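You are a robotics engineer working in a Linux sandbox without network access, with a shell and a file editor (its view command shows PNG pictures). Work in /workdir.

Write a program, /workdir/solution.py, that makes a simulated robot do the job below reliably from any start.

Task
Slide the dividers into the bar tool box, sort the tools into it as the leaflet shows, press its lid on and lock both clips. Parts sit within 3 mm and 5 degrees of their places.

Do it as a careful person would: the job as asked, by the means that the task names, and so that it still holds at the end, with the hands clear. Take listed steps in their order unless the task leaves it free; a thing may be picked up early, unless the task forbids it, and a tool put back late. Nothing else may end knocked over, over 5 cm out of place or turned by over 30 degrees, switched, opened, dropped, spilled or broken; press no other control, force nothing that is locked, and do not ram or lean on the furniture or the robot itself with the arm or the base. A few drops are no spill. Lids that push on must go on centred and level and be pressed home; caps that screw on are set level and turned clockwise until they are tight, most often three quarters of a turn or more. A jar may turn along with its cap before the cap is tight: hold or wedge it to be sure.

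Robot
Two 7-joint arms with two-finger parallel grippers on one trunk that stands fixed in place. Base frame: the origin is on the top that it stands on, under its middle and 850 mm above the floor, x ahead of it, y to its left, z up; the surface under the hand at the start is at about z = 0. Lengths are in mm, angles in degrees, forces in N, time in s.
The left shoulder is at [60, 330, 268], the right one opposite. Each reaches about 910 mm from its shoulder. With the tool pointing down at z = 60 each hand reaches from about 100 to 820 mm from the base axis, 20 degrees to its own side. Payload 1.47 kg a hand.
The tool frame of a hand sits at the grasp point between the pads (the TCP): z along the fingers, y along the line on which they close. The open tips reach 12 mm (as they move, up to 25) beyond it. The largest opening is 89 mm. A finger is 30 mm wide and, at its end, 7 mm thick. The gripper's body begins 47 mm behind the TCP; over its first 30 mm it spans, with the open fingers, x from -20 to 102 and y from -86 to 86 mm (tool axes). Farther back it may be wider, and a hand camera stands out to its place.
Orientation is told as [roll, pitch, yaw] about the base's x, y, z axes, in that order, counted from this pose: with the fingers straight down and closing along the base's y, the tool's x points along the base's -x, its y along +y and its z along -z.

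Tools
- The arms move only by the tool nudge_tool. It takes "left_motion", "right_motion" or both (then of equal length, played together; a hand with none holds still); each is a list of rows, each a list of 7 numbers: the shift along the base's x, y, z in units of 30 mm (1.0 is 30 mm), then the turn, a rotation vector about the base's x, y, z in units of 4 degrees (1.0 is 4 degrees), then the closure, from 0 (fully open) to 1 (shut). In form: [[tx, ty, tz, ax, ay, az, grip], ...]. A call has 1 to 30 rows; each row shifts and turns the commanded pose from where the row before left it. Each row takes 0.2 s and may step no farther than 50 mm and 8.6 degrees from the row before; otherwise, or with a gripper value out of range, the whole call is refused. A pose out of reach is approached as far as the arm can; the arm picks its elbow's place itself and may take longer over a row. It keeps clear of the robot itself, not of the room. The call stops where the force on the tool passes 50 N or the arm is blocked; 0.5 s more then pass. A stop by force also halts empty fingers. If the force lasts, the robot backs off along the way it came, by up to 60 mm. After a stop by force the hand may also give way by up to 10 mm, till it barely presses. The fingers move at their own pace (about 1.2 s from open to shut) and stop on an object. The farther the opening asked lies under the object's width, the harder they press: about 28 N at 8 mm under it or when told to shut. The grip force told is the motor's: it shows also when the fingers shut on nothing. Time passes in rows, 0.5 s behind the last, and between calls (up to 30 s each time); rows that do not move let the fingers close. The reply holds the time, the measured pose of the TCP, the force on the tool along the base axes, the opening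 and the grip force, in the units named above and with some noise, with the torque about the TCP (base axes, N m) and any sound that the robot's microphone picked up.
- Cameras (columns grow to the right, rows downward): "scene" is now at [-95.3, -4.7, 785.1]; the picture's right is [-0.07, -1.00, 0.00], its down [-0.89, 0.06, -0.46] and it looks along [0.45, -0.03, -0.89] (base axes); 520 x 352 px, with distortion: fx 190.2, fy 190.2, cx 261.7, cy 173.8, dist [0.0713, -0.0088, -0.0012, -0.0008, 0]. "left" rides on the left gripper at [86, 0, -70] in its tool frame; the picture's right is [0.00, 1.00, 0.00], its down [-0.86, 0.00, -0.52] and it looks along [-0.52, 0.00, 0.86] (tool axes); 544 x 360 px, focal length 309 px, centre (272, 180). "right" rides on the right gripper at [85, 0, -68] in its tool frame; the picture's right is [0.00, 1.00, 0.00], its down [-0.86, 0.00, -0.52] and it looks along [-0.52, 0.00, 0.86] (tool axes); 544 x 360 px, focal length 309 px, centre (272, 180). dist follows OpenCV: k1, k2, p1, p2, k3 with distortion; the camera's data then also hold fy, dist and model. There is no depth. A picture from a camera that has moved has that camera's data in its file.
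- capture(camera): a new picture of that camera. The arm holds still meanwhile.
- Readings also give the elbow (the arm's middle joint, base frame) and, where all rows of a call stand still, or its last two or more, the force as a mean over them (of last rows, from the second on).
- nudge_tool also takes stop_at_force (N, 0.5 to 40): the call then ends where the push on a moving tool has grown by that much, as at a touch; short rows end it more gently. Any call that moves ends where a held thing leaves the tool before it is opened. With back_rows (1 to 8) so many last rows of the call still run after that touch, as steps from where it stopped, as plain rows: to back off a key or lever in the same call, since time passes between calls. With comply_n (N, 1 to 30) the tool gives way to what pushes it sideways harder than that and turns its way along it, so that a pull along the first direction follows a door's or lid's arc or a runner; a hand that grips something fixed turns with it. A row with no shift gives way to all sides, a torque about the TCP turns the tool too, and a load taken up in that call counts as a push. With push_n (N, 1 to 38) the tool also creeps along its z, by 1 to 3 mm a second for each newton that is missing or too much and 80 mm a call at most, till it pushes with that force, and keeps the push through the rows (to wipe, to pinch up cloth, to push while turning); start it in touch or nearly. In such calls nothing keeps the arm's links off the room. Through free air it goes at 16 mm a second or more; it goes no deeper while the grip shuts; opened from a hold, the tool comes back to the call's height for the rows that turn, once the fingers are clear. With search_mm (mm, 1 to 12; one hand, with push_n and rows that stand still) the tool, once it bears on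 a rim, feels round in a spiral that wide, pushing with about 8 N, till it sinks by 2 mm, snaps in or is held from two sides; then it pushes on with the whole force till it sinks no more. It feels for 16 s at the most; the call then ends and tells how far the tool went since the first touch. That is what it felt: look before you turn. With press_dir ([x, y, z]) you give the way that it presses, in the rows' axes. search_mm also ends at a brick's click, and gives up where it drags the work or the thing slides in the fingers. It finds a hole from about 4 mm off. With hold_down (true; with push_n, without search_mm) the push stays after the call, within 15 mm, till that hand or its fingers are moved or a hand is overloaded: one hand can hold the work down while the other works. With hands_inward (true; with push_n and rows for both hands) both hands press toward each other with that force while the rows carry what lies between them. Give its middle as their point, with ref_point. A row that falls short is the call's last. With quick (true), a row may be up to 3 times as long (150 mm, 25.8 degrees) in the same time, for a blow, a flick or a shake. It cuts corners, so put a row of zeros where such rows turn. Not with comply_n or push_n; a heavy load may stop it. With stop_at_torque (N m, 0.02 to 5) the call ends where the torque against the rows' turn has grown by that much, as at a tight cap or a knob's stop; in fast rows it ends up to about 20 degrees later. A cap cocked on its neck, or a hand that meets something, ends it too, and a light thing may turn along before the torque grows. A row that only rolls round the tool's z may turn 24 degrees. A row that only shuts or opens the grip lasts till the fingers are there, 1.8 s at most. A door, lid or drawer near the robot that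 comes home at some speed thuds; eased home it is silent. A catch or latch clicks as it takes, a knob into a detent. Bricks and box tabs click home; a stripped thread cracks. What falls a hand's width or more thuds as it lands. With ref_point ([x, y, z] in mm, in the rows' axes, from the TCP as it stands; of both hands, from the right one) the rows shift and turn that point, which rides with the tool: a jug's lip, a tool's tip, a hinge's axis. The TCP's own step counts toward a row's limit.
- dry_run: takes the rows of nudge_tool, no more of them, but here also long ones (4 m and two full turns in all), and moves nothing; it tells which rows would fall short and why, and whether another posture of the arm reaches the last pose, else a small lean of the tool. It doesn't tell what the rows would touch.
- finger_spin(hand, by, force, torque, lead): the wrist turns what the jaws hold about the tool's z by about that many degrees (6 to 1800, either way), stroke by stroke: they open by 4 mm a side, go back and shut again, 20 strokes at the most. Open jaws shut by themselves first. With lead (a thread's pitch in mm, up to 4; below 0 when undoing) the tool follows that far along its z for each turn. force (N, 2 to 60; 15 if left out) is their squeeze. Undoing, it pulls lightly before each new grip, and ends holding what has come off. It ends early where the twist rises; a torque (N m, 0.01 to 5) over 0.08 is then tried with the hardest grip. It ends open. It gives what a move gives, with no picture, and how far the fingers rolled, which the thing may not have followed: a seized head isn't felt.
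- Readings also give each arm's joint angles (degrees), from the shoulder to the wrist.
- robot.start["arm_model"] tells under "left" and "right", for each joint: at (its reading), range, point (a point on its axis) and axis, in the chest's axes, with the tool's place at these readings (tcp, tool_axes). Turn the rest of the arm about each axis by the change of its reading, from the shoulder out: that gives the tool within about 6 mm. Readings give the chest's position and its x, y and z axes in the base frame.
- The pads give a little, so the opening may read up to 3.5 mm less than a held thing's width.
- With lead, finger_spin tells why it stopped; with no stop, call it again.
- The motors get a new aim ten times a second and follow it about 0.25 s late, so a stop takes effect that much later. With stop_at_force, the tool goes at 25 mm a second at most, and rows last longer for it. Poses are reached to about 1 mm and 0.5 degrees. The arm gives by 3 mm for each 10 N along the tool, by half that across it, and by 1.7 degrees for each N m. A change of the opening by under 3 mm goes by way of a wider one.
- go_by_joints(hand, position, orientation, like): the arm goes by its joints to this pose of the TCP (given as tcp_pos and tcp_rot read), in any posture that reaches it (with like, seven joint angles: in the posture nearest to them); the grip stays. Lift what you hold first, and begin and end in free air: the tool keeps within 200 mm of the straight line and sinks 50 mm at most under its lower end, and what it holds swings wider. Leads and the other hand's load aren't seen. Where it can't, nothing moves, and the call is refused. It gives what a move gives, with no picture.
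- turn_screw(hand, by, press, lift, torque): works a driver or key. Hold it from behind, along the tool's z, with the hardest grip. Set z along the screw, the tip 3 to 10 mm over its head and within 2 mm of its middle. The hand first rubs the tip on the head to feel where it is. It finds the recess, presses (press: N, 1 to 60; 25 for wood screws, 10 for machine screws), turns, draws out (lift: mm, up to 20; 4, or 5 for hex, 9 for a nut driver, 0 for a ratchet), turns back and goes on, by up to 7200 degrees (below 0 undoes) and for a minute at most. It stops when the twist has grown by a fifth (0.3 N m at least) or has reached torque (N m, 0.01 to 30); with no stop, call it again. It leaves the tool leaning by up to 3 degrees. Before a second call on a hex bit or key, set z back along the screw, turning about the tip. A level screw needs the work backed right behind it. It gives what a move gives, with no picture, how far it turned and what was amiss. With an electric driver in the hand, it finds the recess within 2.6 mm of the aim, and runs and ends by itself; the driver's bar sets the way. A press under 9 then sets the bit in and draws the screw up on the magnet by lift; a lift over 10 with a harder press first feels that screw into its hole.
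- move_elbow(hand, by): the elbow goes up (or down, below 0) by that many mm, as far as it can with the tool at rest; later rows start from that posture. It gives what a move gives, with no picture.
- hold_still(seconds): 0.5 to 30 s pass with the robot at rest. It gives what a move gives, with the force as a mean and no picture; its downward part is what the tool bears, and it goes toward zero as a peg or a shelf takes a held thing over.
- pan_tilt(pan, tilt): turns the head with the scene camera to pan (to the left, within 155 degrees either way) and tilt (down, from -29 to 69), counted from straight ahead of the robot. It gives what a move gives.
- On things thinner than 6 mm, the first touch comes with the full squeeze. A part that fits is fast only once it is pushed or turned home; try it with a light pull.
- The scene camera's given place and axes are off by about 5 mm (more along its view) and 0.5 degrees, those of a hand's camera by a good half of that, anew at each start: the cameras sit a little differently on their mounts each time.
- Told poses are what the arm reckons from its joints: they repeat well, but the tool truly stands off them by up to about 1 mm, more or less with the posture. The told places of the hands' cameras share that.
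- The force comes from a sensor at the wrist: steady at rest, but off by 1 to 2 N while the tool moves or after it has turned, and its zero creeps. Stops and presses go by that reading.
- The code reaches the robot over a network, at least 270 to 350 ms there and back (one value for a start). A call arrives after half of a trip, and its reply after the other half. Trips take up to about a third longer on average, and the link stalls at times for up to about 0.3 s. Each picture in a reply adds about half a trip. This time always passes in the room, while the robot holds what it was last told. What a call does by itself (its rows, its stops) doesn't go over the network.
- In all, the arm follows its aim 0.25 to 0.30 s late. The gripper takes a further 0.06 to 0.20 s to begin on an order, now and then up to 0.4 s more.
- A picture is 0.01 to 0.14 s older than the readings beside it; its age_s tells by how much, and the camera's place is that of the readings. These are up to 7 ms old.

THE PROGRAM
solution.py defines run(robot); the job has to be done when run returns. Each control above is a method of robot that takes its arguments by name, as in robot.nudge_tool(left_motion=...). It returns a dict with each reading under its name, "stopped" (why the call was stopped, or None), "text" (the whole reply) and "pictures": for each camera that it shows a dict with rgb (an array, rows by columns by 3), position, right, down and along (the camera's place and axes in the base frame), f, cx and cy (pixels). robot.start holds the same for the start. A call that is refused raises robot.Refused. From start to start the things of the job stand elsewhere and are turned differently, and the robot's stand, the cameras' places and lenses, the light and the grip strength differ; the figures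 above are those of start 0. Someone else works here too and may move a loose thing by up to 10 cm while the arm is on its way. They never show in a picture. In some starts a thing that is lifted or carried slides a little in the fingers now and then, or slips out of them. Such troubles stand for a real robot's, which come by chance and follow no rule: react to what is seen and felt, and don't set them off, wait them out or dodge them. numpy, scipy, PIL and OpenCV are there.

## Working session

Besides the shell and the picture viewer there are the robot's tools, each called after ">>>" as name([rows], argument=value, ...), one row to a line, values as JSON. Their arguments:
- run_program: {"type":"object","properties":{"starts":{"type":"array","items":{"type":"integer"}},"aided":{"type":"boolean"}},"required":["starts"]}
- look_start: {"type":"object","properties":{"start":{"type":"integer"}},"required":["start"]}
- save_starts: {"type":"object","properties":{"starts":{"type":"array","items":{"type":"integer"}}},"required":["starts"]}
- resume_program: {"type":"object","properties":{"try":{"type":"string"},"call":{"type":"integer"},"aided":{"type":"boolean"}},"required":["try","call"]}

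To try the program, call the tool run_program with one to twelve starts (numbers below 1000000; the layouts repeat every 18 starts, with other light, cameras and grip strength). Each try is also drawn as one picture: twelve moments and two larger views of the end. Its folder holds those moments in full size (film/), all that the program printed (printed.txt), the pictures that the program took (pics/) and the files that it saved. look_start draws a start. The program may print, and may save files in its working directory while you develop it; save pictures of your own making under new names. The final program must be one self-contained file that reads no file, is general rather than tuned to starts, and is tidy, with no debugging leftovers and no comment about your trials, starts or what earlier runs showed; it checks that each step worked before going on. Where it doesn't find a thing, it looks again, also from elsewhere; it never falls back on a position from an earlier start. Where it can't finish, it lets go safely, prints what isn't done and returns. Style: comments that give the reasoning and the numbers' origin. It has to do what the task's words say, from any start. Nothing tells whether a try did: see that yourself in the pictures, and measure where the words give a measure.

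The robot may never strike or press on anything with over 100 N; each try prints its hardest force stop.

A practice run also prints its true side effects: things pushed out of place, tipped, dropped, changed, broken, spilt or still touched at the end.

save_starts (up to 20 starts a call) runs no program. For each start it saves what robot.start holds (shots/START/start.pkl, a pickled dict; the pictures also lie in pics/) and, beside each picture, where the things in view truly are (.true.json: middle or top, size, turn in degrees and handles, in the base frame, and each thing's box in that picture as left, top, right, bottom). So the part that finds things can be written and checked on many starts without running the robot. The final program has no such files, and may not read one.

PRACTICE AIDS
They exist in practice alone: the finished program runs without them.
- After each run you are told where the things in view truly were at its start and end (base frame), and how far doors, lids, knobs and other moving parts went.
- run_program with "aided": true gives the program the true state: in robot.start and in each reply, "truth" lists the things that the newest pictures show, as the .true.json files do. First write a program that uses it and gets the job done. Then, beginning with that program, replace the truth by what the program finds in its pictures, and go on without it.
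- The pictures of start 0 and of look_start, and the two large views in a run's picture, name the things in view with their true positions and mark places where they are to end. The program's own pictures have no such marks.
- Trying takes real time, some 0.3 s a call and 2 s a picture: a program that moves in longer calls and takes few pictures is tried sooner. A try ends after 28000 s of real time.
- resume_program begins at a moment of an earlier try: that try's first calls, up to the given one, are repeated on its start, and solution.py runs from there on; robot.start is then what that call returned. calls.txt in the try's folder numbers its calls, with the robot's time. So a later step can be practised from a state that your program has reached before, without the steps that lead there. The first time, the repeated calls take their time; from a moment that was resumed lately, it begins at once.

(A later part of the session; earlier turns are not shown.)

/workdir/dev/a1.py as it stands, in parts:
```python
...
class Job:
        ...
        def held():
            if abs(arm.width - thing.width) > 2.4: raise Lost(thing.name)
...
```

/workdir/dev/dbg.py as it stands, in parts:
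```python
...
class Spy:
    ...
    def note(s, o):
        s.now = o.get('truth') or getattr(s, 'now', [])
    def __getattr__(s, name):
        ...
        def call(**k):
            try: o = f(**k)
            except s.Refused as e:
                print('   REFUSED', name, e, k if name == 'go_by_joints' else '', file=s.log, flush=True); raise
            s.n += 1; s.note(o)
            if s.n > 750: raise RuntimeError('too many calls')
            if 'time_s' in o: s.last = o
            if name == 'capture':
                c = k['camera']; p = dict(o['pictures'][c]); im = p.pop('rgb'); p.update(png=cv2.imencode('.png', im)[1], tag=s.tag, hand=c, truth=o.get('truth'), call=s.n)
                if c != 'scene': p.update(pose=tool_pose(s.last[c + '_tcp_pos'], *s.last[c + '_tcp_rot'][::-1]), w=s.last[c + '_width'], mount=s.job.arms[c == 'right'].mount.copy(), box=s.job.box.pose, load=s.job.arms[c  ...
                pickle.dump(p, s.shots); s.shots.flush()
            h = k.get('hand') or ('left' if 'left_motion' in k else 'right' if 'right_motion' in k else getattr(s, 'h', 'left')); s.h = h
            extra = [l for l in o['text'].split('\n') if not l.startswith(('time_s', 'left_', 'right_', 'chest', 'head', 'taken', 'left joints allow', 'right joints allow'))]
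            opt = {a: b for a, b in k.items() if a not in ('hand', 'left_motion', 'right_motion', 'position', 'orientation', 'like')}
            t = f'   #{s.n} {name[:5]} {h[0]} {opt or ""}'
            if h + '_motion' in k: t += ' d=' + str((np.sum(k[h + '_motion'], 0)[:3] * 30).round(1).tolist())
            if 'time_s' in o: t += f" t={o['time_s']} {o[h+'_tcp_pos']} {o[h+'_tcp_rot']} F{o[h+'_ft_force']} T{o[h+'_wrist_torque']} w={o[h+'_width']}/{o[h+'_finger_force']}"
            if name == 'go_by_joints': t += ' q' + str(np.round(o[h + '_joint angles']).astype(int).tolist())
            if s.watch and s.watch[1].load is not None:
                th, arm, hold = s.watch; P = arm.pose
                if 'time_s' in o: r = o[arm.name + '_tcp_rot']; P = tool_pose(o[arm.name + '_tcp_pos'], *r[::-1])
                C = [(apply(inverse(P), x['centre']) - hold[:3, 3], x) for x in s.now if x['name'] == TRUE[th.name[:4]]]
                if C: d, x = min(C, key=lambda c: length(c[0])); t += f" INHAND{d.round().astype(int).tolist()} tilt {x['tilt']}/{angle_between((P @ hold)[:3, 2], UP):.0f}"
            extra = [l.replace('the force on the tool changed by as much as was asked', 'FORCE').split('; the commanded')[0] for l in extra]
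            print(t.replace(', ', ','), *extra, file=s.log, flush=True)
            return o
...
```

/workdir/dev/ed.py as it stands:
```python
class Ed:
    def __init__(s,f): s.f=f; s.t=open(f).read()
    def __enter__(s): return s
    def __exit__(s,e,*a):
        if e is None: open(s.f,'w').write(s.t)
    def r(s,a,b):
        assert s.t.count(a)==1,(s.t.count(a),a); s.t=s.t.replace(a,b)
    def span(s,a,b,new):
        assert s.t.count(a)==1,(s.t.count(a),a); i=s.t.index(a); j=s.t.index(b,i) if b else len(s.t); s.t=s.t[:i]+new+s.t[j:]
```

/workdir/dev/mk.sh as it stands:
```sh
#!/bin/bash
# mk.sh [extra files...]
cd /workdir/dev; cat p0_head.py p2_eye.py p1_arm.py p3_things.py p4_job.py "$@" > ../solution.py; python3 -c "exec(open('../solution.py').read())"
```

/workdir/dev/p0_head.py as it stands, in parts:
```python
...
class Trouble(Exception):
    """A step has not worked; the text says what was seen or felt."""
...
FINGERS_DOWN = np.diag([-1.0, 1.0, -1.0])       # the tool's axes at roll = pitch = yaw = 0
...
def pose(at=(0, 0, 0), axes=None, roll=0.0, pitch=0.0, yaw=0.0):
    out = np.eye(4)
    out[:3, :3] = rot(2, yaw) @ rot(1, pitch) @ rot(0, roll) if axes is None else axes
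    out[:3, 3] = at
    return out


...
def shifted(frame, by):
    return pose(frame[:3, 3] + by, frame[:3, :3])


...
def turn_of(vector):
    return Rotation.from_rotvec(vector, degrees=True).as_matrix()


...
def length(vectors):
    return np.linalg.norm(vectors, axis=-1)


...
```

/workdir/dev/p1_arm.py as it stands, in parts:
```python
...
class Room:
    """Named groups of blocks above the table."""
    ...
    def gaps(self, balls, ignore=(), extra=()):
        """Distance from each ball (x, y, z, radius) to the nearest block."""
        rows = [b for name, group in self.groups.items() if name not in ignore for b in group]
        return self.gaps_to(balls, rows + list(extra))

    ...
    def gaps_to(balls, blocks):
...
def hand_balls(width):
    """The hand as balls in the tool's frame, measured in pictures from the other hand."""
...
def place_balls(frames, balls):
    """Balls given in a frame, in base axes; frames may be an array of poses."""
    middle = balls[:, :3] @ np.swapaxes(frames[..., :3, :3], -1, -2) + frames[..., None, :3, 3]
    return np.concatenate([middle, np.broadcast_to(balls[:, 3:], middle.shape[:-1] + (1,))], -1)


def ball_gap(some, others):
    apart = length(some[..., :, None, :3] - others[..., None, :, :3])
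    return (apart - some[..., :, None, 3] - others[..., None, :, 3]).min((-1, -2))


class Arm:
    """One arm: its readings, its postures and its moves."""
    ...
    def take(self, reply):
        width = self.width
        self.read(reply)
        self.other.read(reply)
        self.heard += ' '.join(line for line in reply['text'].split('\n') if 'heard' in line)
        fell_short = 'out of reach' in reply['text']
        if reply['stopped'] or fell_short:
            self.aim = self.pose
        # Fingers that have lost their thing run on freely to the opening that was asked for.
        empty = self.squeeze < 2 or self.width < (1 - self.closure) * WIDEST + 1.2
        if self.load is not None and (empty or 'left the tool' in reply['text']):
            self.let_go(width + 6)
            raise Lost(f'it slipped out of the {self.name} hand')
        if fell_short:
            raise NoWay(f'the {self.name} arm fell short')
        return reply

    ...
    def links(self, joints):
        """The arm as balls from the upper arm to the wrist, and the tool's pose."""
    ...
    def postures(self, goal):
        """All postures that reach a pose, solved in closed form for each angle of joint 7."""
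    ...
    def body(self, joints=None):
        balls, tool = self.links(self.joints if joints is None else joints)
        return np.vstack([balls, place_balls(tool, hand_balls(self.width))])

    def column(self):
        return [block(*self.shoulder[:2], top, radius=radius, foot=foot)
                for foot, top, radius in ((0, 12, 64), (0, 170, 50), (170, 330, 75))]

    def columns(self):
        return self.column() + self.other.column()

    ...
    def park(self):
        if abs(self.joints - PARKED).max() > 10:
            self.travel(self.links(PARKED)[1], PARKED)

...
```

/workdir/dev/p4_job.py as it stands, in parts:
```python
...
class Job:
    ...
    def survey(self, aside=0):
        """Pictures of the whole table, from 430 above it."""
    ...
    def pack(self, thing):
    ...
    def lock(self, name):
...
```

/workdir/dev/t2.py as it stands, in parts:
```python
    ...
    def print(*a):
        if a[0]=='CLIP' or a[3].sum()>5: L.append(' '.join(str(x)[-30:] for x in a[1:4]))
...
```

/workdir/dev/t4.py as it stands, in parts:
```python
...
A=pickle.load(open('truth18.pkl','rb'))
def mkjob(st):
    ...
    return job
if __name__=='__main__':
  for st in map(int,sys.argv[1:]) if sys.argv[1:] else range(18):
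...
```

>>> resume_program(try="025_start0", call=630, aided=true)

```text
start 0: the program ran to its end; ended at 1186 s after 1 calls; force stops 0; side effects: none; picture: runs/026_start0/film.png
truly, at the start (base frame, mm): bar tool box middle [333.0, -66.0, 43.0], turned -90.0 degrees; long divider middle [345.0, 371.0, 34.0], turned 0.0 degrees; cross divider middle [420.0, 331.0, 34.0], turned 0.0 degrees; cross divider middle [270.0, 331.0, 34.0], turned 0.0 degrees; short divider middle [250.0, 291.0, 34.0], turned 0.0 degrees; sticker roll middle [270.0, 237.0, 26.0], turned -90.0 degrees; spare charger middle [511.0, 55.0, 29.0], turned 47.0 degrees; cased whisk middle [564.0, 282.0, 53.0], turned -8.0 degrees; straw bundle middle [336.0, -253.0, 15.0], turned -5.0 degrees; straw bundle middle [319.0, -290.0, 15.0], turned -5.0 degrees; small measuring cup middle [87.0, 31.0, 24.0], turned -180.0 degrees; small measuring cup middle [301.0, 447.0, 24.0], turned 71.0 degrees; small measuring cup middle [461.0, 136.0, 30.0], turned -79.0 degrees; tool box lid middle [314.0, -410.0, 24.0], turned -5.0 degrees; right lid clip middle [333.0, -204.0, 58.0], turned to 149.5 degrees (shut 0.0, open 150.0); tool box leaflet middle [666.0, -37.0, 133.0], turned -91.0 degrees
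truly, at the end (base frame, mm): bar tool box middle [342.0, -57.0, 43.0], turned -90.0 degrees; long divider middle [384.0, -56.0, 32.0], turned -90.0 degrees; cross divider middle [318.0, -16.0, 32.0], turned 0.0 degrees; cross divider middle [318.0, -97.0, 32.0], turned 0.0 degrees; short divider middle [318.0, 24.0, 32.0], turned 90.0 degrees; sticker roll middle [285.0, 25.0, 24.0], turned -163.0 degrees; spare charger middle [352.0, 22.0, 33.0], turned -91.0 degrees; cased whisk middle [315.0, -137.0, 31.0], turned -90.0 degrees; straw bundle middle [401.0, -58.0, 13.0], turned 90.0 degrees; straw bundle middle [422.0, -59.0, 13.0], turned 90.0 degrees; small measuring cup middle [317.0, -56.0, 56.0], turned -126.0 degrees; small measuring cup middle [317.0, -56.0, 42.0], turned -55.0 degrees; small measuring cup middle [317.0, -56.0, 28.0], turned -42.0 degrees; tool box lid middle [342.0, -57.0, 97.0], turned -90.0 degrees; right lid clip middle [342.0, -196.0, 58.0], turned to 150.0 degrees (shut 0.0, open 150.0); left lid clip middle [343.0, 81.0, 58.0], turned to 150.0 degrees (shut 0.0, open 150.0)
truly, parts that move: right lid clip turns from 0 (shut) to 150 (open) degrees: 149.5 at the start, 149.5 to 150 on the way, 150 at the end; left lid clip turns from 0 (shut) to 150 (open) degrees: 149.5 at the start, 149.5 to 150 on the way, 150 at the end; middle bench drawer slides from 0 (shut) to 340 (open) mm: 0 at the start, 0 to 0 on the way, 0 at the end
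CRASH ^^^^^^^^^^^^^^^^^^^^^^^^^^^^^
    raise ValueError('all input arrays must have the same shape')
ValueError: all input arrays must have the same shape
```

```bash
cd /workdir/dev; python3 - <<'E'
from ed import Ed
with Ed('/workdir/dev/p1_arm.py') as e:
    e.r("self.room.groups['mast']) - 45","self.room.groups['mast']).min(-1) - 45")
    e.r("Room.gaps_to(hand, self.other.column()) - 70","Room.gaps_to(hand, self.other.column()).min(-1) - 70")
E
cat > fake.py <<'E'
# kinematic fake robot with perfect vision: python3 fake.py [jitter seed] starts...
from t4 import *
import t4, traceback
class Fake:
    class Refused(Exception): pass
    def __init__(s, start):
        s.start = start; s.q = {h: np.array(start[h + '_joint angles']) for h in ('left', 'right')}; s.w = dict(left=89., right=89.); s.held = dict(left=0, right=0); s.f = dict(left=0, right=0); s.n = 0; s.ref = 0; s.minroom = 99
    def reply(s, text=''):
        s.n += 1; o = dict(text=text, stopped=None)
        for h, a in s.A.items():
            T = a.links(s.q[h])[1]
            o.update({h + '_tcp_pos': T[:3, 3], h + '_tcp_rot': Rotation.from_matrix(T[:3, :3] @ FINGERS_DOWN).as_euler('xyz', degrees=True), h + '_joint angles': s.q[h], h + '_width': s.w[h], h + '_finger_force': s.f[h]})
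        return o
    def bad(s, a, Q):
        balls, tools = a.links(Q); hand = place_balls(tools, hand_balls(s.w[a.name])); o = a.other.body()
        return (Room.gaps_to(hand, s.job.room.groups['mast']).min() < 22 or Room.gaps_to(hand, a.other.column()).min() < 60 or ball_gap(np.concatenate([balls, hand], 1), o).min() < 15 or ball_gap(hand, balls[:, :3]).min() < 40)
    def go_by_joints(s, hand, position, orientation, like):
        if s.bad(s.A[hand], np.linspace(s.q[hand], like, 25)): s.ref += 1; raise s.Refused()
        s.q[hand] = np.array(like); return s.reply()
    def nudge_tool(s, left_motion=None, right_motion=None, **k):
        h = 'left' if left_motion else 'right'; a = s.A[h]; T = a.links(s.q[h])[1]; rows = left_motion or right_motion
        for i, r in enumerate(rows):
            T = pose(T[:3, 3] + np.array(r[:3]) * 30, turn_of(np.array(r[3:6]) * 4) @ T[:3, :3])
            if i % 4 == 0 or i == len(rows) - 1:
                o = a.postures(T)
                if not len(o) or length(o - s.q[h]).min() > 80: return s.reply('out of reach')
                s.q[h] = o[length(o - s.q[h]).argmin()]
        w = (1 - r[6]) * 89
        if w > s.held[h] and s.f[h]: s.held[h] = 0
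        s.f[h] = 20 * (w < s.held[h]); s.w[h] = max(w, s.held[h])
        return s.reply('heard: snap click')
def trial(st, seed=None):
    job = mkjob(st); rb = job.robot = Fake(job.robot.start); rb.job = job; rb.A = {a.name: a for a in job.arms}; L = []
    for a in job.arms: a.robot = rb
    if seed is not None:
        rng = np.random.default_rng(seed * 100 + st)
        for th in job.things[4:]:
            P = th.pose
            for _ in range(20):
                d = rng.uniform(40, 100) * np.exp(1j * rng.uniform(0, 7)); th.pose = shifted(P, [d.real, d.imag, 0])
                if job.room.gaps(place_balls(th.pose, th.balls()), [th.name], job.arms[0].columns()).min() > 8 and th.pose[0, 3] > 0: break
                th.pose = P
            job.note(th, th.pose)
    Arm.view = lambda a: None
    Job.spot = lambda *a, **k: True; Job.still_there = lambda *a: True; t4.polish = lambda p, f, *a: (1, f)
    t4.detect = lambda p, f, *a, **k: [(1, f)]
    def pick(job, th, route):
        rb.held[route.arm.name] = route.grasp.width
        if not route.into_box: L.append('relay ' + th.name)
        try: return PICK(job, th, route)
        except Trouble: rb.held[route.arm.name] = 0; raise
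    def hunt(job, th): raise Trouble('hunt')
    Job.pick = pick; Job.hunt = hunt; t4.print = lambda *a: L.append(' '.join(map(str, a)))
    t0 = time.time()
    for a in job.arms: a.park()
    L.append(f'views {len(job.survey())}')
    for th in job.things + list(job.open_clips):
        try: job.lock(th) if isinstance(th, str) else job.pack(th)
        except Trouble as e:
            L.append('!!!' + str(e) + ('' if isinstance(th, str) or th.pose is None else str(th.pose[:2, 3].round())))
            if not isinstance(th, str): job.note(th, job.box.pose @ th.place); th.packed = True
            for a in job.arms: a.load = None
    print(st, f'{time.time() - t0:.0f}s calls', rb.n, 'ref', rb.ref, ' | '.join(f'{k} x{n}' if n > 1 else k for k, n in collections.Counter(L).items()), flush=True)
PICK = Job.pick
if __name__ == '__main__':
    a = sys.argv[1:]; seed = None
    if a and a[0] == 'jitter': seed = int(a[1]); a = a[2:]
    for st in map(int, a) if a else range(18): trial(st, seed)
E
python3 fake.py 0 9 10; bash mk.sh dbg.py h1.py
```

```text
0 15s calls 285 ref 0 views 10 | cup 1: the right arm fell short
9 16s calls 299 ref 0 views 10 | relay sticker roll | black straws: the right arm fell short
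10 22s calls 296 ref 0 views 10 | white straws: the right arm fell short
```

>>> resume_program(try="025_start0", call=630, aided=true)

```text
start 0: the program ran to its end; ended at 1382 s after 107 calls; force stops 0; side effects: none; picture: runs/027_start0/film.png
truly, at the start (base frame, mm): bar tool box middle [333.0, -66.0, 43.0], turned -90.0 degrees; long divider middle [345.0, 371.0, 34.0], turned 0.0 degrees; cross divider middle [420.0, 331.0, 34.0], turned 0.0 degrees; cross divider middle [270.0, 331.0, 34.0], turned 0.0 degrees; short divider middle [250.0, 291.0, 34.0], turned 0.0 degrees; sticker roll middle [270.0, 237.0, 26.0], turned -90.0 degrees; spare charger middle [511.0, 55.0, 29.0], turned 47.0 degrees; cased whisk middle [564.0, 282.0, 53.0], turned -8.0 degrees; straw bundle middle [336.0, -253.0, 15.0], turned -5.0 degrees; straw bundle middle [319.0, -290.0, 15.0], turned -5.0 degrees; small measuring cup middle [87.0, 31.0, 24.0], turned -180.0 degrees; small measuring cup middle [301.0, 447.0, 24.0], turned 71.0 degrees; small measuring cup middle [461.0, 136.0, 30.0], turned -79.0 degrees; tool box lid middle [314.0, -410.0, 24.0], turned -5.0 degrees; right lid clip middle [333.0, -204.0, 58.0], turned to 149.5 degrees (shut 0.0, open 150.0); tool box leaflet middle [666.0, -37.0, 133.0], turned -91.0 degrees
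truly, at the end (base frame, mm): bar tool box middle [345.0, -44.0, 43.0], turned -90.0 degrees; long divider middle [386.0, -43.0, 32.0], turned -90.0 degrees; cross divider middle [320.0, -3.0, 32.0], turned 1.0 degrees; cross divider middle [320.0, -84.0, 32.0], turned 1.0 degrees; short divider middle [320.0, 37.0, 32.0], turned 90.0 degrees; sticker roll middle [287.0, 39.0, 24.0], turned -163.0 degrees; spare charger middle [354.0, 36.0, 33.0], turned -90.0 degrees; cased whisk middle [318.0, -126.0, 31.0], turned -90.0 degrees; straw bundle middle [404.0, -44.0, 13.0], turned 90.0 degrees; straw bundle middle [425.0, -45.0, 13.0], turned 90.0 degrees; small measuring cup middle [319.0, -42.0, 56.0], turned -126.0 degrees; small measuring cup middle [319.0, -43.0, 42.0], turned -55.0 degrees; small measuring cup middle [320.0, -43.0, 28.0], turned -42.0 degrees; tool box lid middle [345.0, -44.0, 97.0], turned -90.0 degrees; water pitcher lid middle [616.0, 488.0, 288.0], turned -111.0 degrees; right tool tray middle [317.0, -374.0, 5.0], turned -95.0 degrees
truly, parts that move: right lid clip turns from 0 (shut) to 150 (open) degrees: 149.5 at the start, 19.7 to 150 on the way, 23.3 at the end; left lid clip turns from 0 (shut) to 150 (open) degrees: 150 at the start, 150 to 150 on the way, 150 at the end
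```

```bash
cd /workdir/runs; grep -E "STATE|TOUCH|CORNER|push_n|RAISE|Error" 027_start0/log.txt | cut -c1-330
```

```text
STATE start {'bar t': ([342.0, -57.0], -90.0)}
STATE held {'bar t': ([345.0, -59.0], -90.0), 'right': 150.0}
TOUCH d 0 21.950637762623693
   #17 nudge r {'push_n': 5,'press_dir': [-6.123233995736766e-17,1.0,0.0]} d=[0.0,0.0,45.0] t=1221.7 [345.7,-213.7,105.9] [0.1,-0.1,90.1] F[0.0,0.1,0.3] T[0.0,-0.02,-0.02] w=59.7/0.1
CORNER [139.7   0.6  84.7]
STATE edge 0 {'bar t': ([344.0, -47.0], -90.0), 'right': 75.2}
STATE reopened {'bar t': ([344.0, -47.0], -90.0), 'right': 75.3}
TOUCH d 10 16.0
   #29 nudge r {'push_n': 5,'press_dir': [-6.030208312509488e-17,0.984807753012208,0.17364817766693033]} d=[0.0,-7.8,44.3] t=1244.4 [344.8,-201.6,102.0] [-0.4,-9.9,89.8] F[0.1,-1.2,-0.8] T[-0.01,-0.02,0.03] w=59.7/0.1
CORNER [124.2   0.   83.7]
STATE edge 10 {'bar t': ([345.0, -45.0], -90.0), 'right': 23.2}
STATE reopened {'bar t': ([345.0, -45.0], -90.0), 'right': 23.3}
TOUCH d 20 16.0
   #41 nudge r {'push_n': 5,'press_dir': [-5.753957801139251e-17,0.9396926207859084,0.3420201433256687]} d=[0.0,-15.4,42.3] t=1267.7 [344.5,-203.1,100.4] [0.1,-20.0,90.1] F[-0.2,-1.1,-1.0] T[0.01,0.03,-0.02] w=59.7/0.0
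CORNER [122.8  -0.6  85.6]
STATE edge 20 {'bar t': ([345.0, -44.0], -90.0), 'right': 22.8}
STATE reopened {'bar t': ([345.0, -44.0], -90.0), 'right': 23.0}
TOUCH d 30 16.0
   #53 nudge r {'push_n': 5,'press_dir': [-5.3028761936245346e-17,0.8660254037844387,0.49999999999999994]} d=[0.0,-22.5,39.0] t=1291.6 [344.4,-206.1,101.0] [-0.2,-29.7,90.1] F[-0.1,-1.5,-2.1] T[-0.05,0.01,0.04] w=59.7/0.1
CORNER [123.6  -0.6  90. ]
STATE edge 30 {'bar t': ([345.0, -44.0], -90.0), 'right': 23.0}
STATE reopened {'bar t': ([345.0, -44.0], -90.0), 'right': 23.1}
TOUCH v 34.0
STATE side 20 {'bar t': ([345.0, -44.0], -90.0), 'right': 23.1}
STATE side 20 {'bar t': ([345.0, -44.0], -90.0), 'right': 23.1}
STATE side 20 {'bar t': ([345.0, -44.0], -90.0), 'right': 23.1}
STATE reopened {'bar t': ([345.0, -44.0], -90.0), 'right': 23.2}
TOUCH v 34.0
STATE side -20 {'bar t': ([345.0, -44.0], -90.0), 'right': 23.2}
STATE side -20 {'bar t': ([345.0, -44.0], -90.0), 'right': 23.3}
STATE side -20 {'bar t': ([345.0, -44.0], -90.0), 'right': 23.3}
STATE reopened {'bar t': ([345.0, -44.0], -90.0), 'right': 23.3}
```

```bash
cd /workdir/dev; ./lg 27 0 1 32 200
```

```text
#1 go_by l [455.6,318.8,348.4] [14.2,3.6,114.2] F[-0.1,0.4,-0.2] w=88.9/0 q[0,-6,-4,102,8,96,-70]
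#2 go_by l [229.9,533.3,408.6] [0,0,-130] F[0.2,0.1,-0.4] w=88.9/0.1 q[-49,-38,-1,120,0,98,0]
#3 pan_t l {'pan': -25,'tilt': 60} [230.4,533.4,408.6] [0,0,-129.9] F[0.1,0.2,-0.1] w=88.9/0.1
STATE start {'bar t': ([342, -57], -90)}
#5 l d=[0,0,0] [230.3,533.4,408.4] [0,0,-129.9] F[0,0.2,0] w=0/22.1
#6 go_by l [341.5,27.8,175] [-0.2,-0.2,89.7] F[-0.1,0.1,0] w=0/23.1 q[38,-7,9,134,1,53,-44]
#7 l d=[0.5,0.2,-48.3] [343.2,28.4,126.2] [0.3,0.2,90.3] F[-0.2,0.3,0.2] w=0/23.2
#8 l {f4} d=[0,0,-24] [342.2,28.9,115] [0.2,0.2,90.3] F[0.1,0,0.7] w=0/23 FORCE
#9 l d=[0,0,-12] [344.5,26.7,114.8] [-0.2,0.2,90.3] F[-4.2,4.2,22.9] w=0/21.3
STATE held {'bar t': ([345, -59], -90), 'right': 150}
#11 r d=[0,0,0] [230.3,-533.1,409] [0.2,0,129.9] F[-0.1,0.2,0] w=59.7/0
#12 go_by r [344.9,-235.9,156] [0,0,90.2] F[-0.2,-0.1,0] w=59.7/0 q[18,-29,0,156,0,52,108]
#13 r d=[0.1,-4.6,-16] [344.7,-240.7,139.9] [0.1,-0.1,89.6] F[-0.3,0,-0.2] w=59.7/0
#14 r d=[0.3,0.2,-80.7] [345.4,-240.1,59.5] [-0.2,0.2,90.2] F[0,0,0.3] w=59.7/0.1
#15 r {f2.5} d=[-0.4,19.6,-0.3] [345.7,-226.5,60.2] [0.1,-0.1,90.1] F[0,-0.3,0.1] w=59.7/0.1 FORCE
#16 r {f2.5} d=[-0.7,6,-1] [345.5,-226.4,59.8] [0.1,-0.1,90.1] F[-0.2,-0.2,0] w=59.7/0 FORCE
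left 6
TOUCH d 0 21.950637762623693
#17 r {'push_n': 5,'press_dir': [-6.123233995736766e-17,1,0]} d=[0,0,45] [345.7,-213.7,105.9] [0.1,-0.1,90.1] F[0,0.1,0.3] w=59.7/0.1
CORNER [139.7 0.6 84.7]
#18 r d=[0,-15,0] [345.6,-228.8,104.9] [0.1,-0.1,90.1] F[-0.1,0.2,0.1] w=59.7/0.1
STATE edge 0 {'bar t': ([344, -47], -90), 'right': 75.2}
#20 r d=[0,0,40] [345,-229,145.4] [0,-0.1,90.1] F[0.1,0.1,-0.3] w=59.7/0
#21 r d=[0,0,0] [345.1,-229,145.1] [0.2,-0.1,90.1] F[-0.1,0.3,0] w=59.7/0.1
#22 r d=[-0.1,9,-3.9] [344.9,-219.6,141.4] [-0.3,0.2,90.1] F[0,-0.1,-0.1] w=59.7/0.1
#23 r d=[-0.6,-7.8,-75.8] [344.7,-228.1,65.1] [-0.3,0.1,90.1] F[0,0.2,-0.1] w=59.7/0.1
#24 r d=[0,-6.5,85] [344.5,-233.7,150.7] [-0.5,0.1,90.1] F[0.3,0.2,0.5] w=59.7/0
STATE reopened {'bar t': ([344, -47], -90), 'right': 75.3}
#26 r d=[0.5,-4.2,-10.7] [345,-238.6,140] [0.2,-9.9,89.7] F[0,0.1,0.1] w=59.7/0.2
#27 r d=[0,0.7,-89.5] [344.9,-237.7,49.5] [0.4,-10.2,90.2] F[0,0.1,0.1] w=59.7/0.1
#28 r {f2.5} d=[0.1,19.5,4.5] [345.2,-218.1,54.1] [-0.3,-9.9,89.8] F[0.1,0,-0.1] w=59.7/0.1
TOUCH d 10 16
#29 r {'push_n': 5,'press_dir': [-6.030208312509488e-17,0.984807753012208,0.17364817766693033]} d=[0,-7.8,44.3] [344.8,-201.6,102] [-0.4,-9.9,89.8] F[0.1,-1.2,-0.8] w=59.7/0.1
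CORNER [124.2 0. 83.7]
#30 r d=[0,-15,0] [344.9,-217.1,101.7] [-0.3,-9.9,89.7] F[-0.2,0,0] w=59.7/0.1
STATE edge 10 {'bar t': ([345, -45], -90), 'right': 23.2}
#32 r d=[0,0,40] [344.5,-217.4,141.9] [-0.4,-9.9,89.7] F[0.1,0.1,-0.1] w=59.7/0
```

```bash
cd /workdir/runs; python3 - <<'E'
import glob,collections
R=collections.defaultdict(list)
for f in glob.glob('02[345]_*/log.txt'):
    step=''
    for l in open(f):
        if l.startswith('STEP'): step=l[5:9]
        if l.startswith('STILL'): R[('box@'+step) if 'STILL box' in l else l[6:10]].append(float(l.split()[-1]))
for k,v in sorted(R.items()): print(k,sorted(v)[:14])
E
```

```text
blac [0.25, 0.41, 0.45, 0.54, 0.55, 0.69]
box@blac [0.39, 0.57, 0.62, 0.63, 0.66]
box@char [0.12, 0.28, 0.3, 0.34, 0.41, 0.63]
box@cup  [0.23, 0.24, 0.25, 0.25, 0.28, 0.29, 0.32, 0.32, 0.32, 0.34, 0.35, 0.36, 0.37, 0.37]
box@left [0.52, 0.53, 0.75, 0.75, 0.76, 0.79, 0.81]
box@lid  [0.0, 0.0, 0.0, 0.0, 0.0, 0.0, 0.0, 0.0, 0.0, 0.0, 0.0, 0.0, 0.0, 0.0]
box@long [0.31, 0.31, 0.42, 0.42, 0.44, 0.44, 0.45, 0.45, 0.46, 0.46, 0.46, 0.46, 0.47, 0.48]
box@righ [0.08, 0.09, 0.1, 0.38, 0.39, 0.48, 0.48, 0.48, 0.49, 0.49, 0.49, 0.5, 0.5, 0.5]
box@shor [0.24, 0.24, 0.35, 0.35, 0.38, 0.38, 0.42, 0.57, 0.64, 0.66, 0.66, 0.66, 0.66, 0.66]
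box@stic [0.21, 0.37, 0.61, 0.62, 0.63, 0.63]
box@whis [0.43, 0.58, 0.63, 0.66, 0.66, 0.66]
box@whit [0.35, 0.39, 0.57, 0.65, 0.66]
char [0.44, 0.59, 0.64, 0.67, 0.69, 0.7, 0.71, 0.71, 0.72, 0.72, 0.76, 0.79, 0.83, 0.85]
cup  [0.49, 0.6, 0.69, 0.73, 0.77, 0.79, 0.8, 0.8, 0.81, 0.81, 0.81, 0.84, 0.85, 0.86]
left [0.11, 0.24, 0.26, 0.27, 0.35, 0.4, 0.41, 0.42, 0.46, 0.47, 0.5, 0.64, 0.65, 0.68]
lid  [0.28, 0.28, 0.28, 0.29, 0.29, 0.29, 0.3, 0.3, 0.34, 0.34, 0.35, 0.35, 0.56, 0.59]
long [0.61, 0.66, 0.67, 0.69, 0.71, 0.71, 0.71, 0.77, 0.8, 0.8, 0.81, 0.82, 0.82, 0.83]
righ [0.6, 0.62, 0.63, 0.64, 0.67, 0.67, 0.68, 0.68, 0.69, 0.7, 0.7, 0.71, 0.71, 0.73]
shor [0.13, 0.13, 0.16, 0.19, 0.26, 0.27, 0.29, 0.46, 0.48, 0.52, 0.57, 0.64, 0.65, 0.68]
stic [0.05, 0.74, 0.86, 0.88, 0.9, 0.93, 0.93, 0.95, 0.95, 0.95, 0.95, 0.96, 0.96, 0.96]
whis [0.4, 0.45, 0.51, 0.54, 0.69, 0.75, 0.76]
whit [0.4, 0.5, 0.53, 0.54, 0.54, 0.59]
```

```bash
cd /workdir/dev; ./lg 25 0 320 361 190 | grep -v SPOT; python3 sum.py 25 7 9 10 | grep whisk; python3 sum.py 24 | grep whisk
```

```text
#320 r d=[0,0,107.1] [557.8,274.1,222.4] [0,45.2,-126.2] F[-0.1,0.2,-0.6] w=53.6/27.5 INHAND[-419,-7,-214] tilt 0/60
#321 go_by r [512.6,47.8,240.8] [-6.6,6.4,-153.8] F[0.1,-0.4,-0.4] w=53.6/27.5 q[40,17,-2,95,7,60,8] INHAND[-1,0,-1] tilt 39/39
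#322 go_by r [344.9,-138.2,179.2] [0,-33,179.6] F[0.1,-1,-1] w=53.6/27.2 q[32,4,-7,121,14,86,20] INHAND[0,0,-1] tilt 78/78
STILL box True 0.63
#324 r d=[2.8,0.7,-23.7] [347.4,-137.1,155.4] [0,-33,179.7] F[0,-1.3,-1.1] w=53.6/27.2 INHAND[0,0,-1] tilt 78/78
#325 r {f3} d=[0.3,-0.4,-66.9] [347.5,-136.7,88.3] [0,-33,179.7] F[0,-0.1,-0.3] w=53.6/27.2 INHAND[0,1,-1] tilt 78/78
#326 r {f3} d=[-2.8,-0.8,-27.8] [345.9,-137.2,73.4] [-0.1,-33,179.5] F[-0.1,-0.1,0.7] w=53.6/27.9 INHAND[-1,0,-2] tilt 78/78 FORCE
#327 r {f3} d=[-1.2,-0.3,-12.9] [346,-136.9,73.4] [-0.1,-33.1,179.6] F[-0.1,-0.1,0.8] w=53.6/27.1 INHAND[-1,0,-2] tilt 78/78 FORCE
left 12.9
#328 r d=[0,0,0] [345.7,-136.9,73.1] [0,-33.1,179.6] F[-0.3,0.7,-0.8] w=56.6/0.1
#329 r d=[0,0,101.6] [345.8,-137.4,175.1] [-0.1,-33,179.5] F[0,-0.1,-0.2] w=57.8/0.1
#330 r d=[0,0,0] [345.9,-137.4,175] [-0.1,-33.1,179.5] F[0.1,0,-0.2] w=88.5/0.1
#331 go_by r [293.1,-57.5,218] [-0.1,30.9,179.6] F[-0.1,0.8,0.2] w=88.5/0 q[44,-34,17,155,-25,44,77]
INSPECT whisk 0.63 [ 0.3 7.7 -0. ] 1.5 true ([-3, 3, 0], 90, 1)
#333 r d=[0,0,0] [293.3,-57.2,217.7] [0.1,30.9,179.5] F[-0.1,0.9,0] w=43.7/0
#334 go_by r [313.4,-140.4,159.6] [-0.1,0,179.5] F[-0.3,0.4,0] w=43.7/0.2 q[37,-25,0,153,0,52,37]
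#335 r d=[-0.2,0.5,-71.8] [312.3,-139.4,88.2] [0.1,0,179.5] F[-0.3,0.6,0.1] w=43.7/0.2
#336 r {f5} d=[0.9,-0.5,-20.4] [314.2,-139,68.3] [0,0.1,179.5] F[0,-0.4,3] w=44.1/1.3
#337 r d=[-7.7,0.1,-1.5] [307.5,-138.6,67.8] [0,0.2,179.4] F[1.4,-0.4,3.5] w=44.5/1.7
#338 r d=[0,0,6] [305.9,-139.3,71.6] [0,0,179.5] F[-0.1,0.1,-0.3] w=43.7/0.1
#339 r d=[0,0,102.6] [305.3,-139.6,175] [-0.1,0.2,179.5] F[0,0.1,-0.5] w=43.7/0.1
#340 r d=[0,0,0] [305.5,-139.4,174.8] [0,0.1,179.5] F[0.1,0.1,-0.3] w=88.9/0
#341 go_by r [294.1,-57.2,217.6] [0.1,31.3,179.7] F[-0.3,0.3,-0.2] w=88.9/0.1 q[44,-33,18,155,-25,44,77]
INSPECT whisk 0.69 0.55 [-3.7 -4.6 -0. ] 0.8 true ([-4, -5, 0], 90, 0)
#343 r d=[0,0,0] [294.1,-57.2,217.7] [0.1,31.2,179.7] F[-0.3,0.4,-0.1] w=44.1/0.1
#344 go_by r [301.3,-139.7,159.7] [-0.2,0.2,179.7] F[-0.1,0.1,-0.1] w=44.1/0 q[36,-28,2,155,2,52,37]
#345 r d=[-0.4,0.1,-71.9] [300.7,-140.1,88.2] [0.1,-0.3,179.7] F[-0.2,-0.1,0.2] w=44.1/0
#346 r {f5} d=[0.2,0.5,-20.4] [300.9,-139.8,68] [0,0.2,179.1] F[-0.2,-0.3,2.8] w=44.5/1.4
#347 r d=[4.6,-0,-1.5] [305.1,-139.5,67.3] [0,0.2,179.2] F[-1.6,-0.3,5.5] w=45.2/2.9
#348 r d=[0,0,6] [304.9,-139.4,70] [-0.1,0.2,179.2] F[0.2,0.2,0.5] w=44.1/0 the held thing left the tool
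#349 r d=[0,0,105] [304.8,-140,174.9] [-0.2,0.2,179.2] F[0.1,0,-0.3] w=44.1/0.1
#350 r d=[0,0,0] [305,-139.8,174.7] [-0.1,0.2,179.2] F[0.1,0.2,-0.2] w=88.9/0
#351 go_by r [293.6,-56.6,217.5] [0,31.1,179.7] F[-0.1,0.4,0.1] w=88.9/0 q[44,-33,18,155,-25,44,77]
INSPECT whisk 0.67 [-3.2 -0.4 -0. ] 0.9 true ([-3, -1, 0], 90, 0)
#353 r d=[0,0,0] [293.5,-56.7,217.4] [0,31.1,179.7] F[0.1,0.6,-0.1] w=44.5/0.1
#354 go_by r [305,-140.2,159.3] [-0.1,0,179.6] F[0.3,0,-0.1] w=44.5/0 q[36,-27,1,154,1,52,37]
#355 r d=[0.1,0.2,-71.5] [304.8,-140.1,88.6] [0.1,-0.1,179.5] F[0.1,0.1,0.2] w=44.5/0
#356 r {f5} d=[0.3,0.1,-20.8] [304.8,-139.9,68] [0,0,179.6] F[0.1,0.5,1.1] w=44.5/0.4
#357 r d=[0,0,6] [304.9,-139.9,73] [0,0,179.6] F[0,0,-0.1] w=44.5/0
#358 r d=[0,0,101.2] [304.7,-140.5,174.7] [0,0,179.6] F[-0.1,0,-0.3] w=44.5/0
#359 r d=[0,0,0] [305,-140.3,174.6] [0,0,179.6] F[-0.1,0.1,0] w=88.9/0.1
#360 go_by r [293.9,-57.2,217.6] [0,30.9,179.5] F[0,0.4,0.3] w=88.9/0 q[44,-33,18,155,-25,44,77]
INSPECT whisk 0.68 [-1.4 -0.8 -0. ] 1.8 true ([0, -1, 0], 90, 0)
STEP white straws call 361 cpu 33
CHOOSE white straws right 5.5 grasp 1 19.2 
   whisk#299|!NoWay the left arm fell short|L10.8|I 0.55 [-9.3 7.2 0 ] 1.8 t([5,2,0],90,0)|I 0.69 0.54 [-5.8 -5.2 0 ] 3.5 t([-3,-6,0],90,-1)|I 0.50 [-2.8 -1. 0 ] 2.5 t([4,-1,0],90,0)|I 0.61 0.56 [-1.6 -1.6 0 ] 3.1 t([1,-2,0],90,0)
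   whisk#730|L10.7|I 0.63 0.40 [-6.8 -1.1 0 ] 0.0 t([-6,-1,0],90,0)|L7.5|I 0.63 0.36 [-4.4 -1.5 0 ] 0.1 t([-4,-2,0],90,0)|I 0.63 [-3. -0.6 0 ] 0.0 t([-3,-1,0],90,0)|I 0.62 0.51 [-1.5 -1.2 0 ] 0.0 t([-1,-2,0],90,0)
   whisk#286|L10.4|I 0.54 [-8.4 -8.5 0 ] 4.3 t([-5,-2,0],90,1)|I 0.49 [-3.2 6.5 0 ] 5.4 t([-1,4,0],90,-1)|I 0.63 [-5.7 -1.7 0 ] 0.1 t([-2,-1,0],90,0)|I 0.66 0.52 [-0.2 -1.4 0 ] 1.4 t([1,-1,0],90,-1)
   whisk#377|L13.1|I 0.58 [-8.7 7.9 0 ] 3.6 t([-8,2,0],90,1)|I 0.67 [-4.2 -3.1 0 ] 1.4 t([-6,-5,0],90,0)|I 0.73 [-2.5 -0.2 0 ] 4.0 t([-1,-3,0],90,0)
   short#121|L14.1|I 0.64 [ 0. -0.1 10.1] 0.5 t([0,0,0],0,0)|I 0.57 [0 -0.3 -4. ] 0.6 t([0,0,0],0,0)|I 0.60 [0  0.1 -3.1] 0.3 t([0,0,0],0,0)|I 0.61 [0  0.2 -4. ] 0.4 t([0,1,0],0,0)|I 0.58 [ 0.  0.3 -4. ] 0.9 t([0,0,0],0,0)|I 0.73 [0  0.1 -3. ] 0.9 t([1,0,0],0,0)|I 0.61 [0 -0.2 -2.9] 0.6 t([2,0,0],0,0)|L11.4|I 0.68 [0 -0.2 7.4] 0.5 t([0,-1,0],0,0)|I 0.58 [0 -0.2 -4. ] 0.4 t([0,-1,0],0,0)|I 0.63 [0 -0.5 -4. ] 0.4 t([1,-1,0],0,0)|I 0.69 0.60 [0 -0.4 -4. ] 0.3 t([0,0,0],0,0)|!Trouble short: it does not stay in its place|VERDICT {'charger': ([203, 485, -4], 0, -40), 'sticker roll': ([-181, 400, -4], 0, 0), 'cup 1': ([33, 228, 2], 0, 0), 'cup 2': ([33, 228, -12], 0, 0), 'cup 3': ([33, 228, -26], 0, 0), 'whisk': ([-258, 247, 22], 0, 8), 'white straws': ([-27, -258, 2], 0, -17), |real 983 cpu 21
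```

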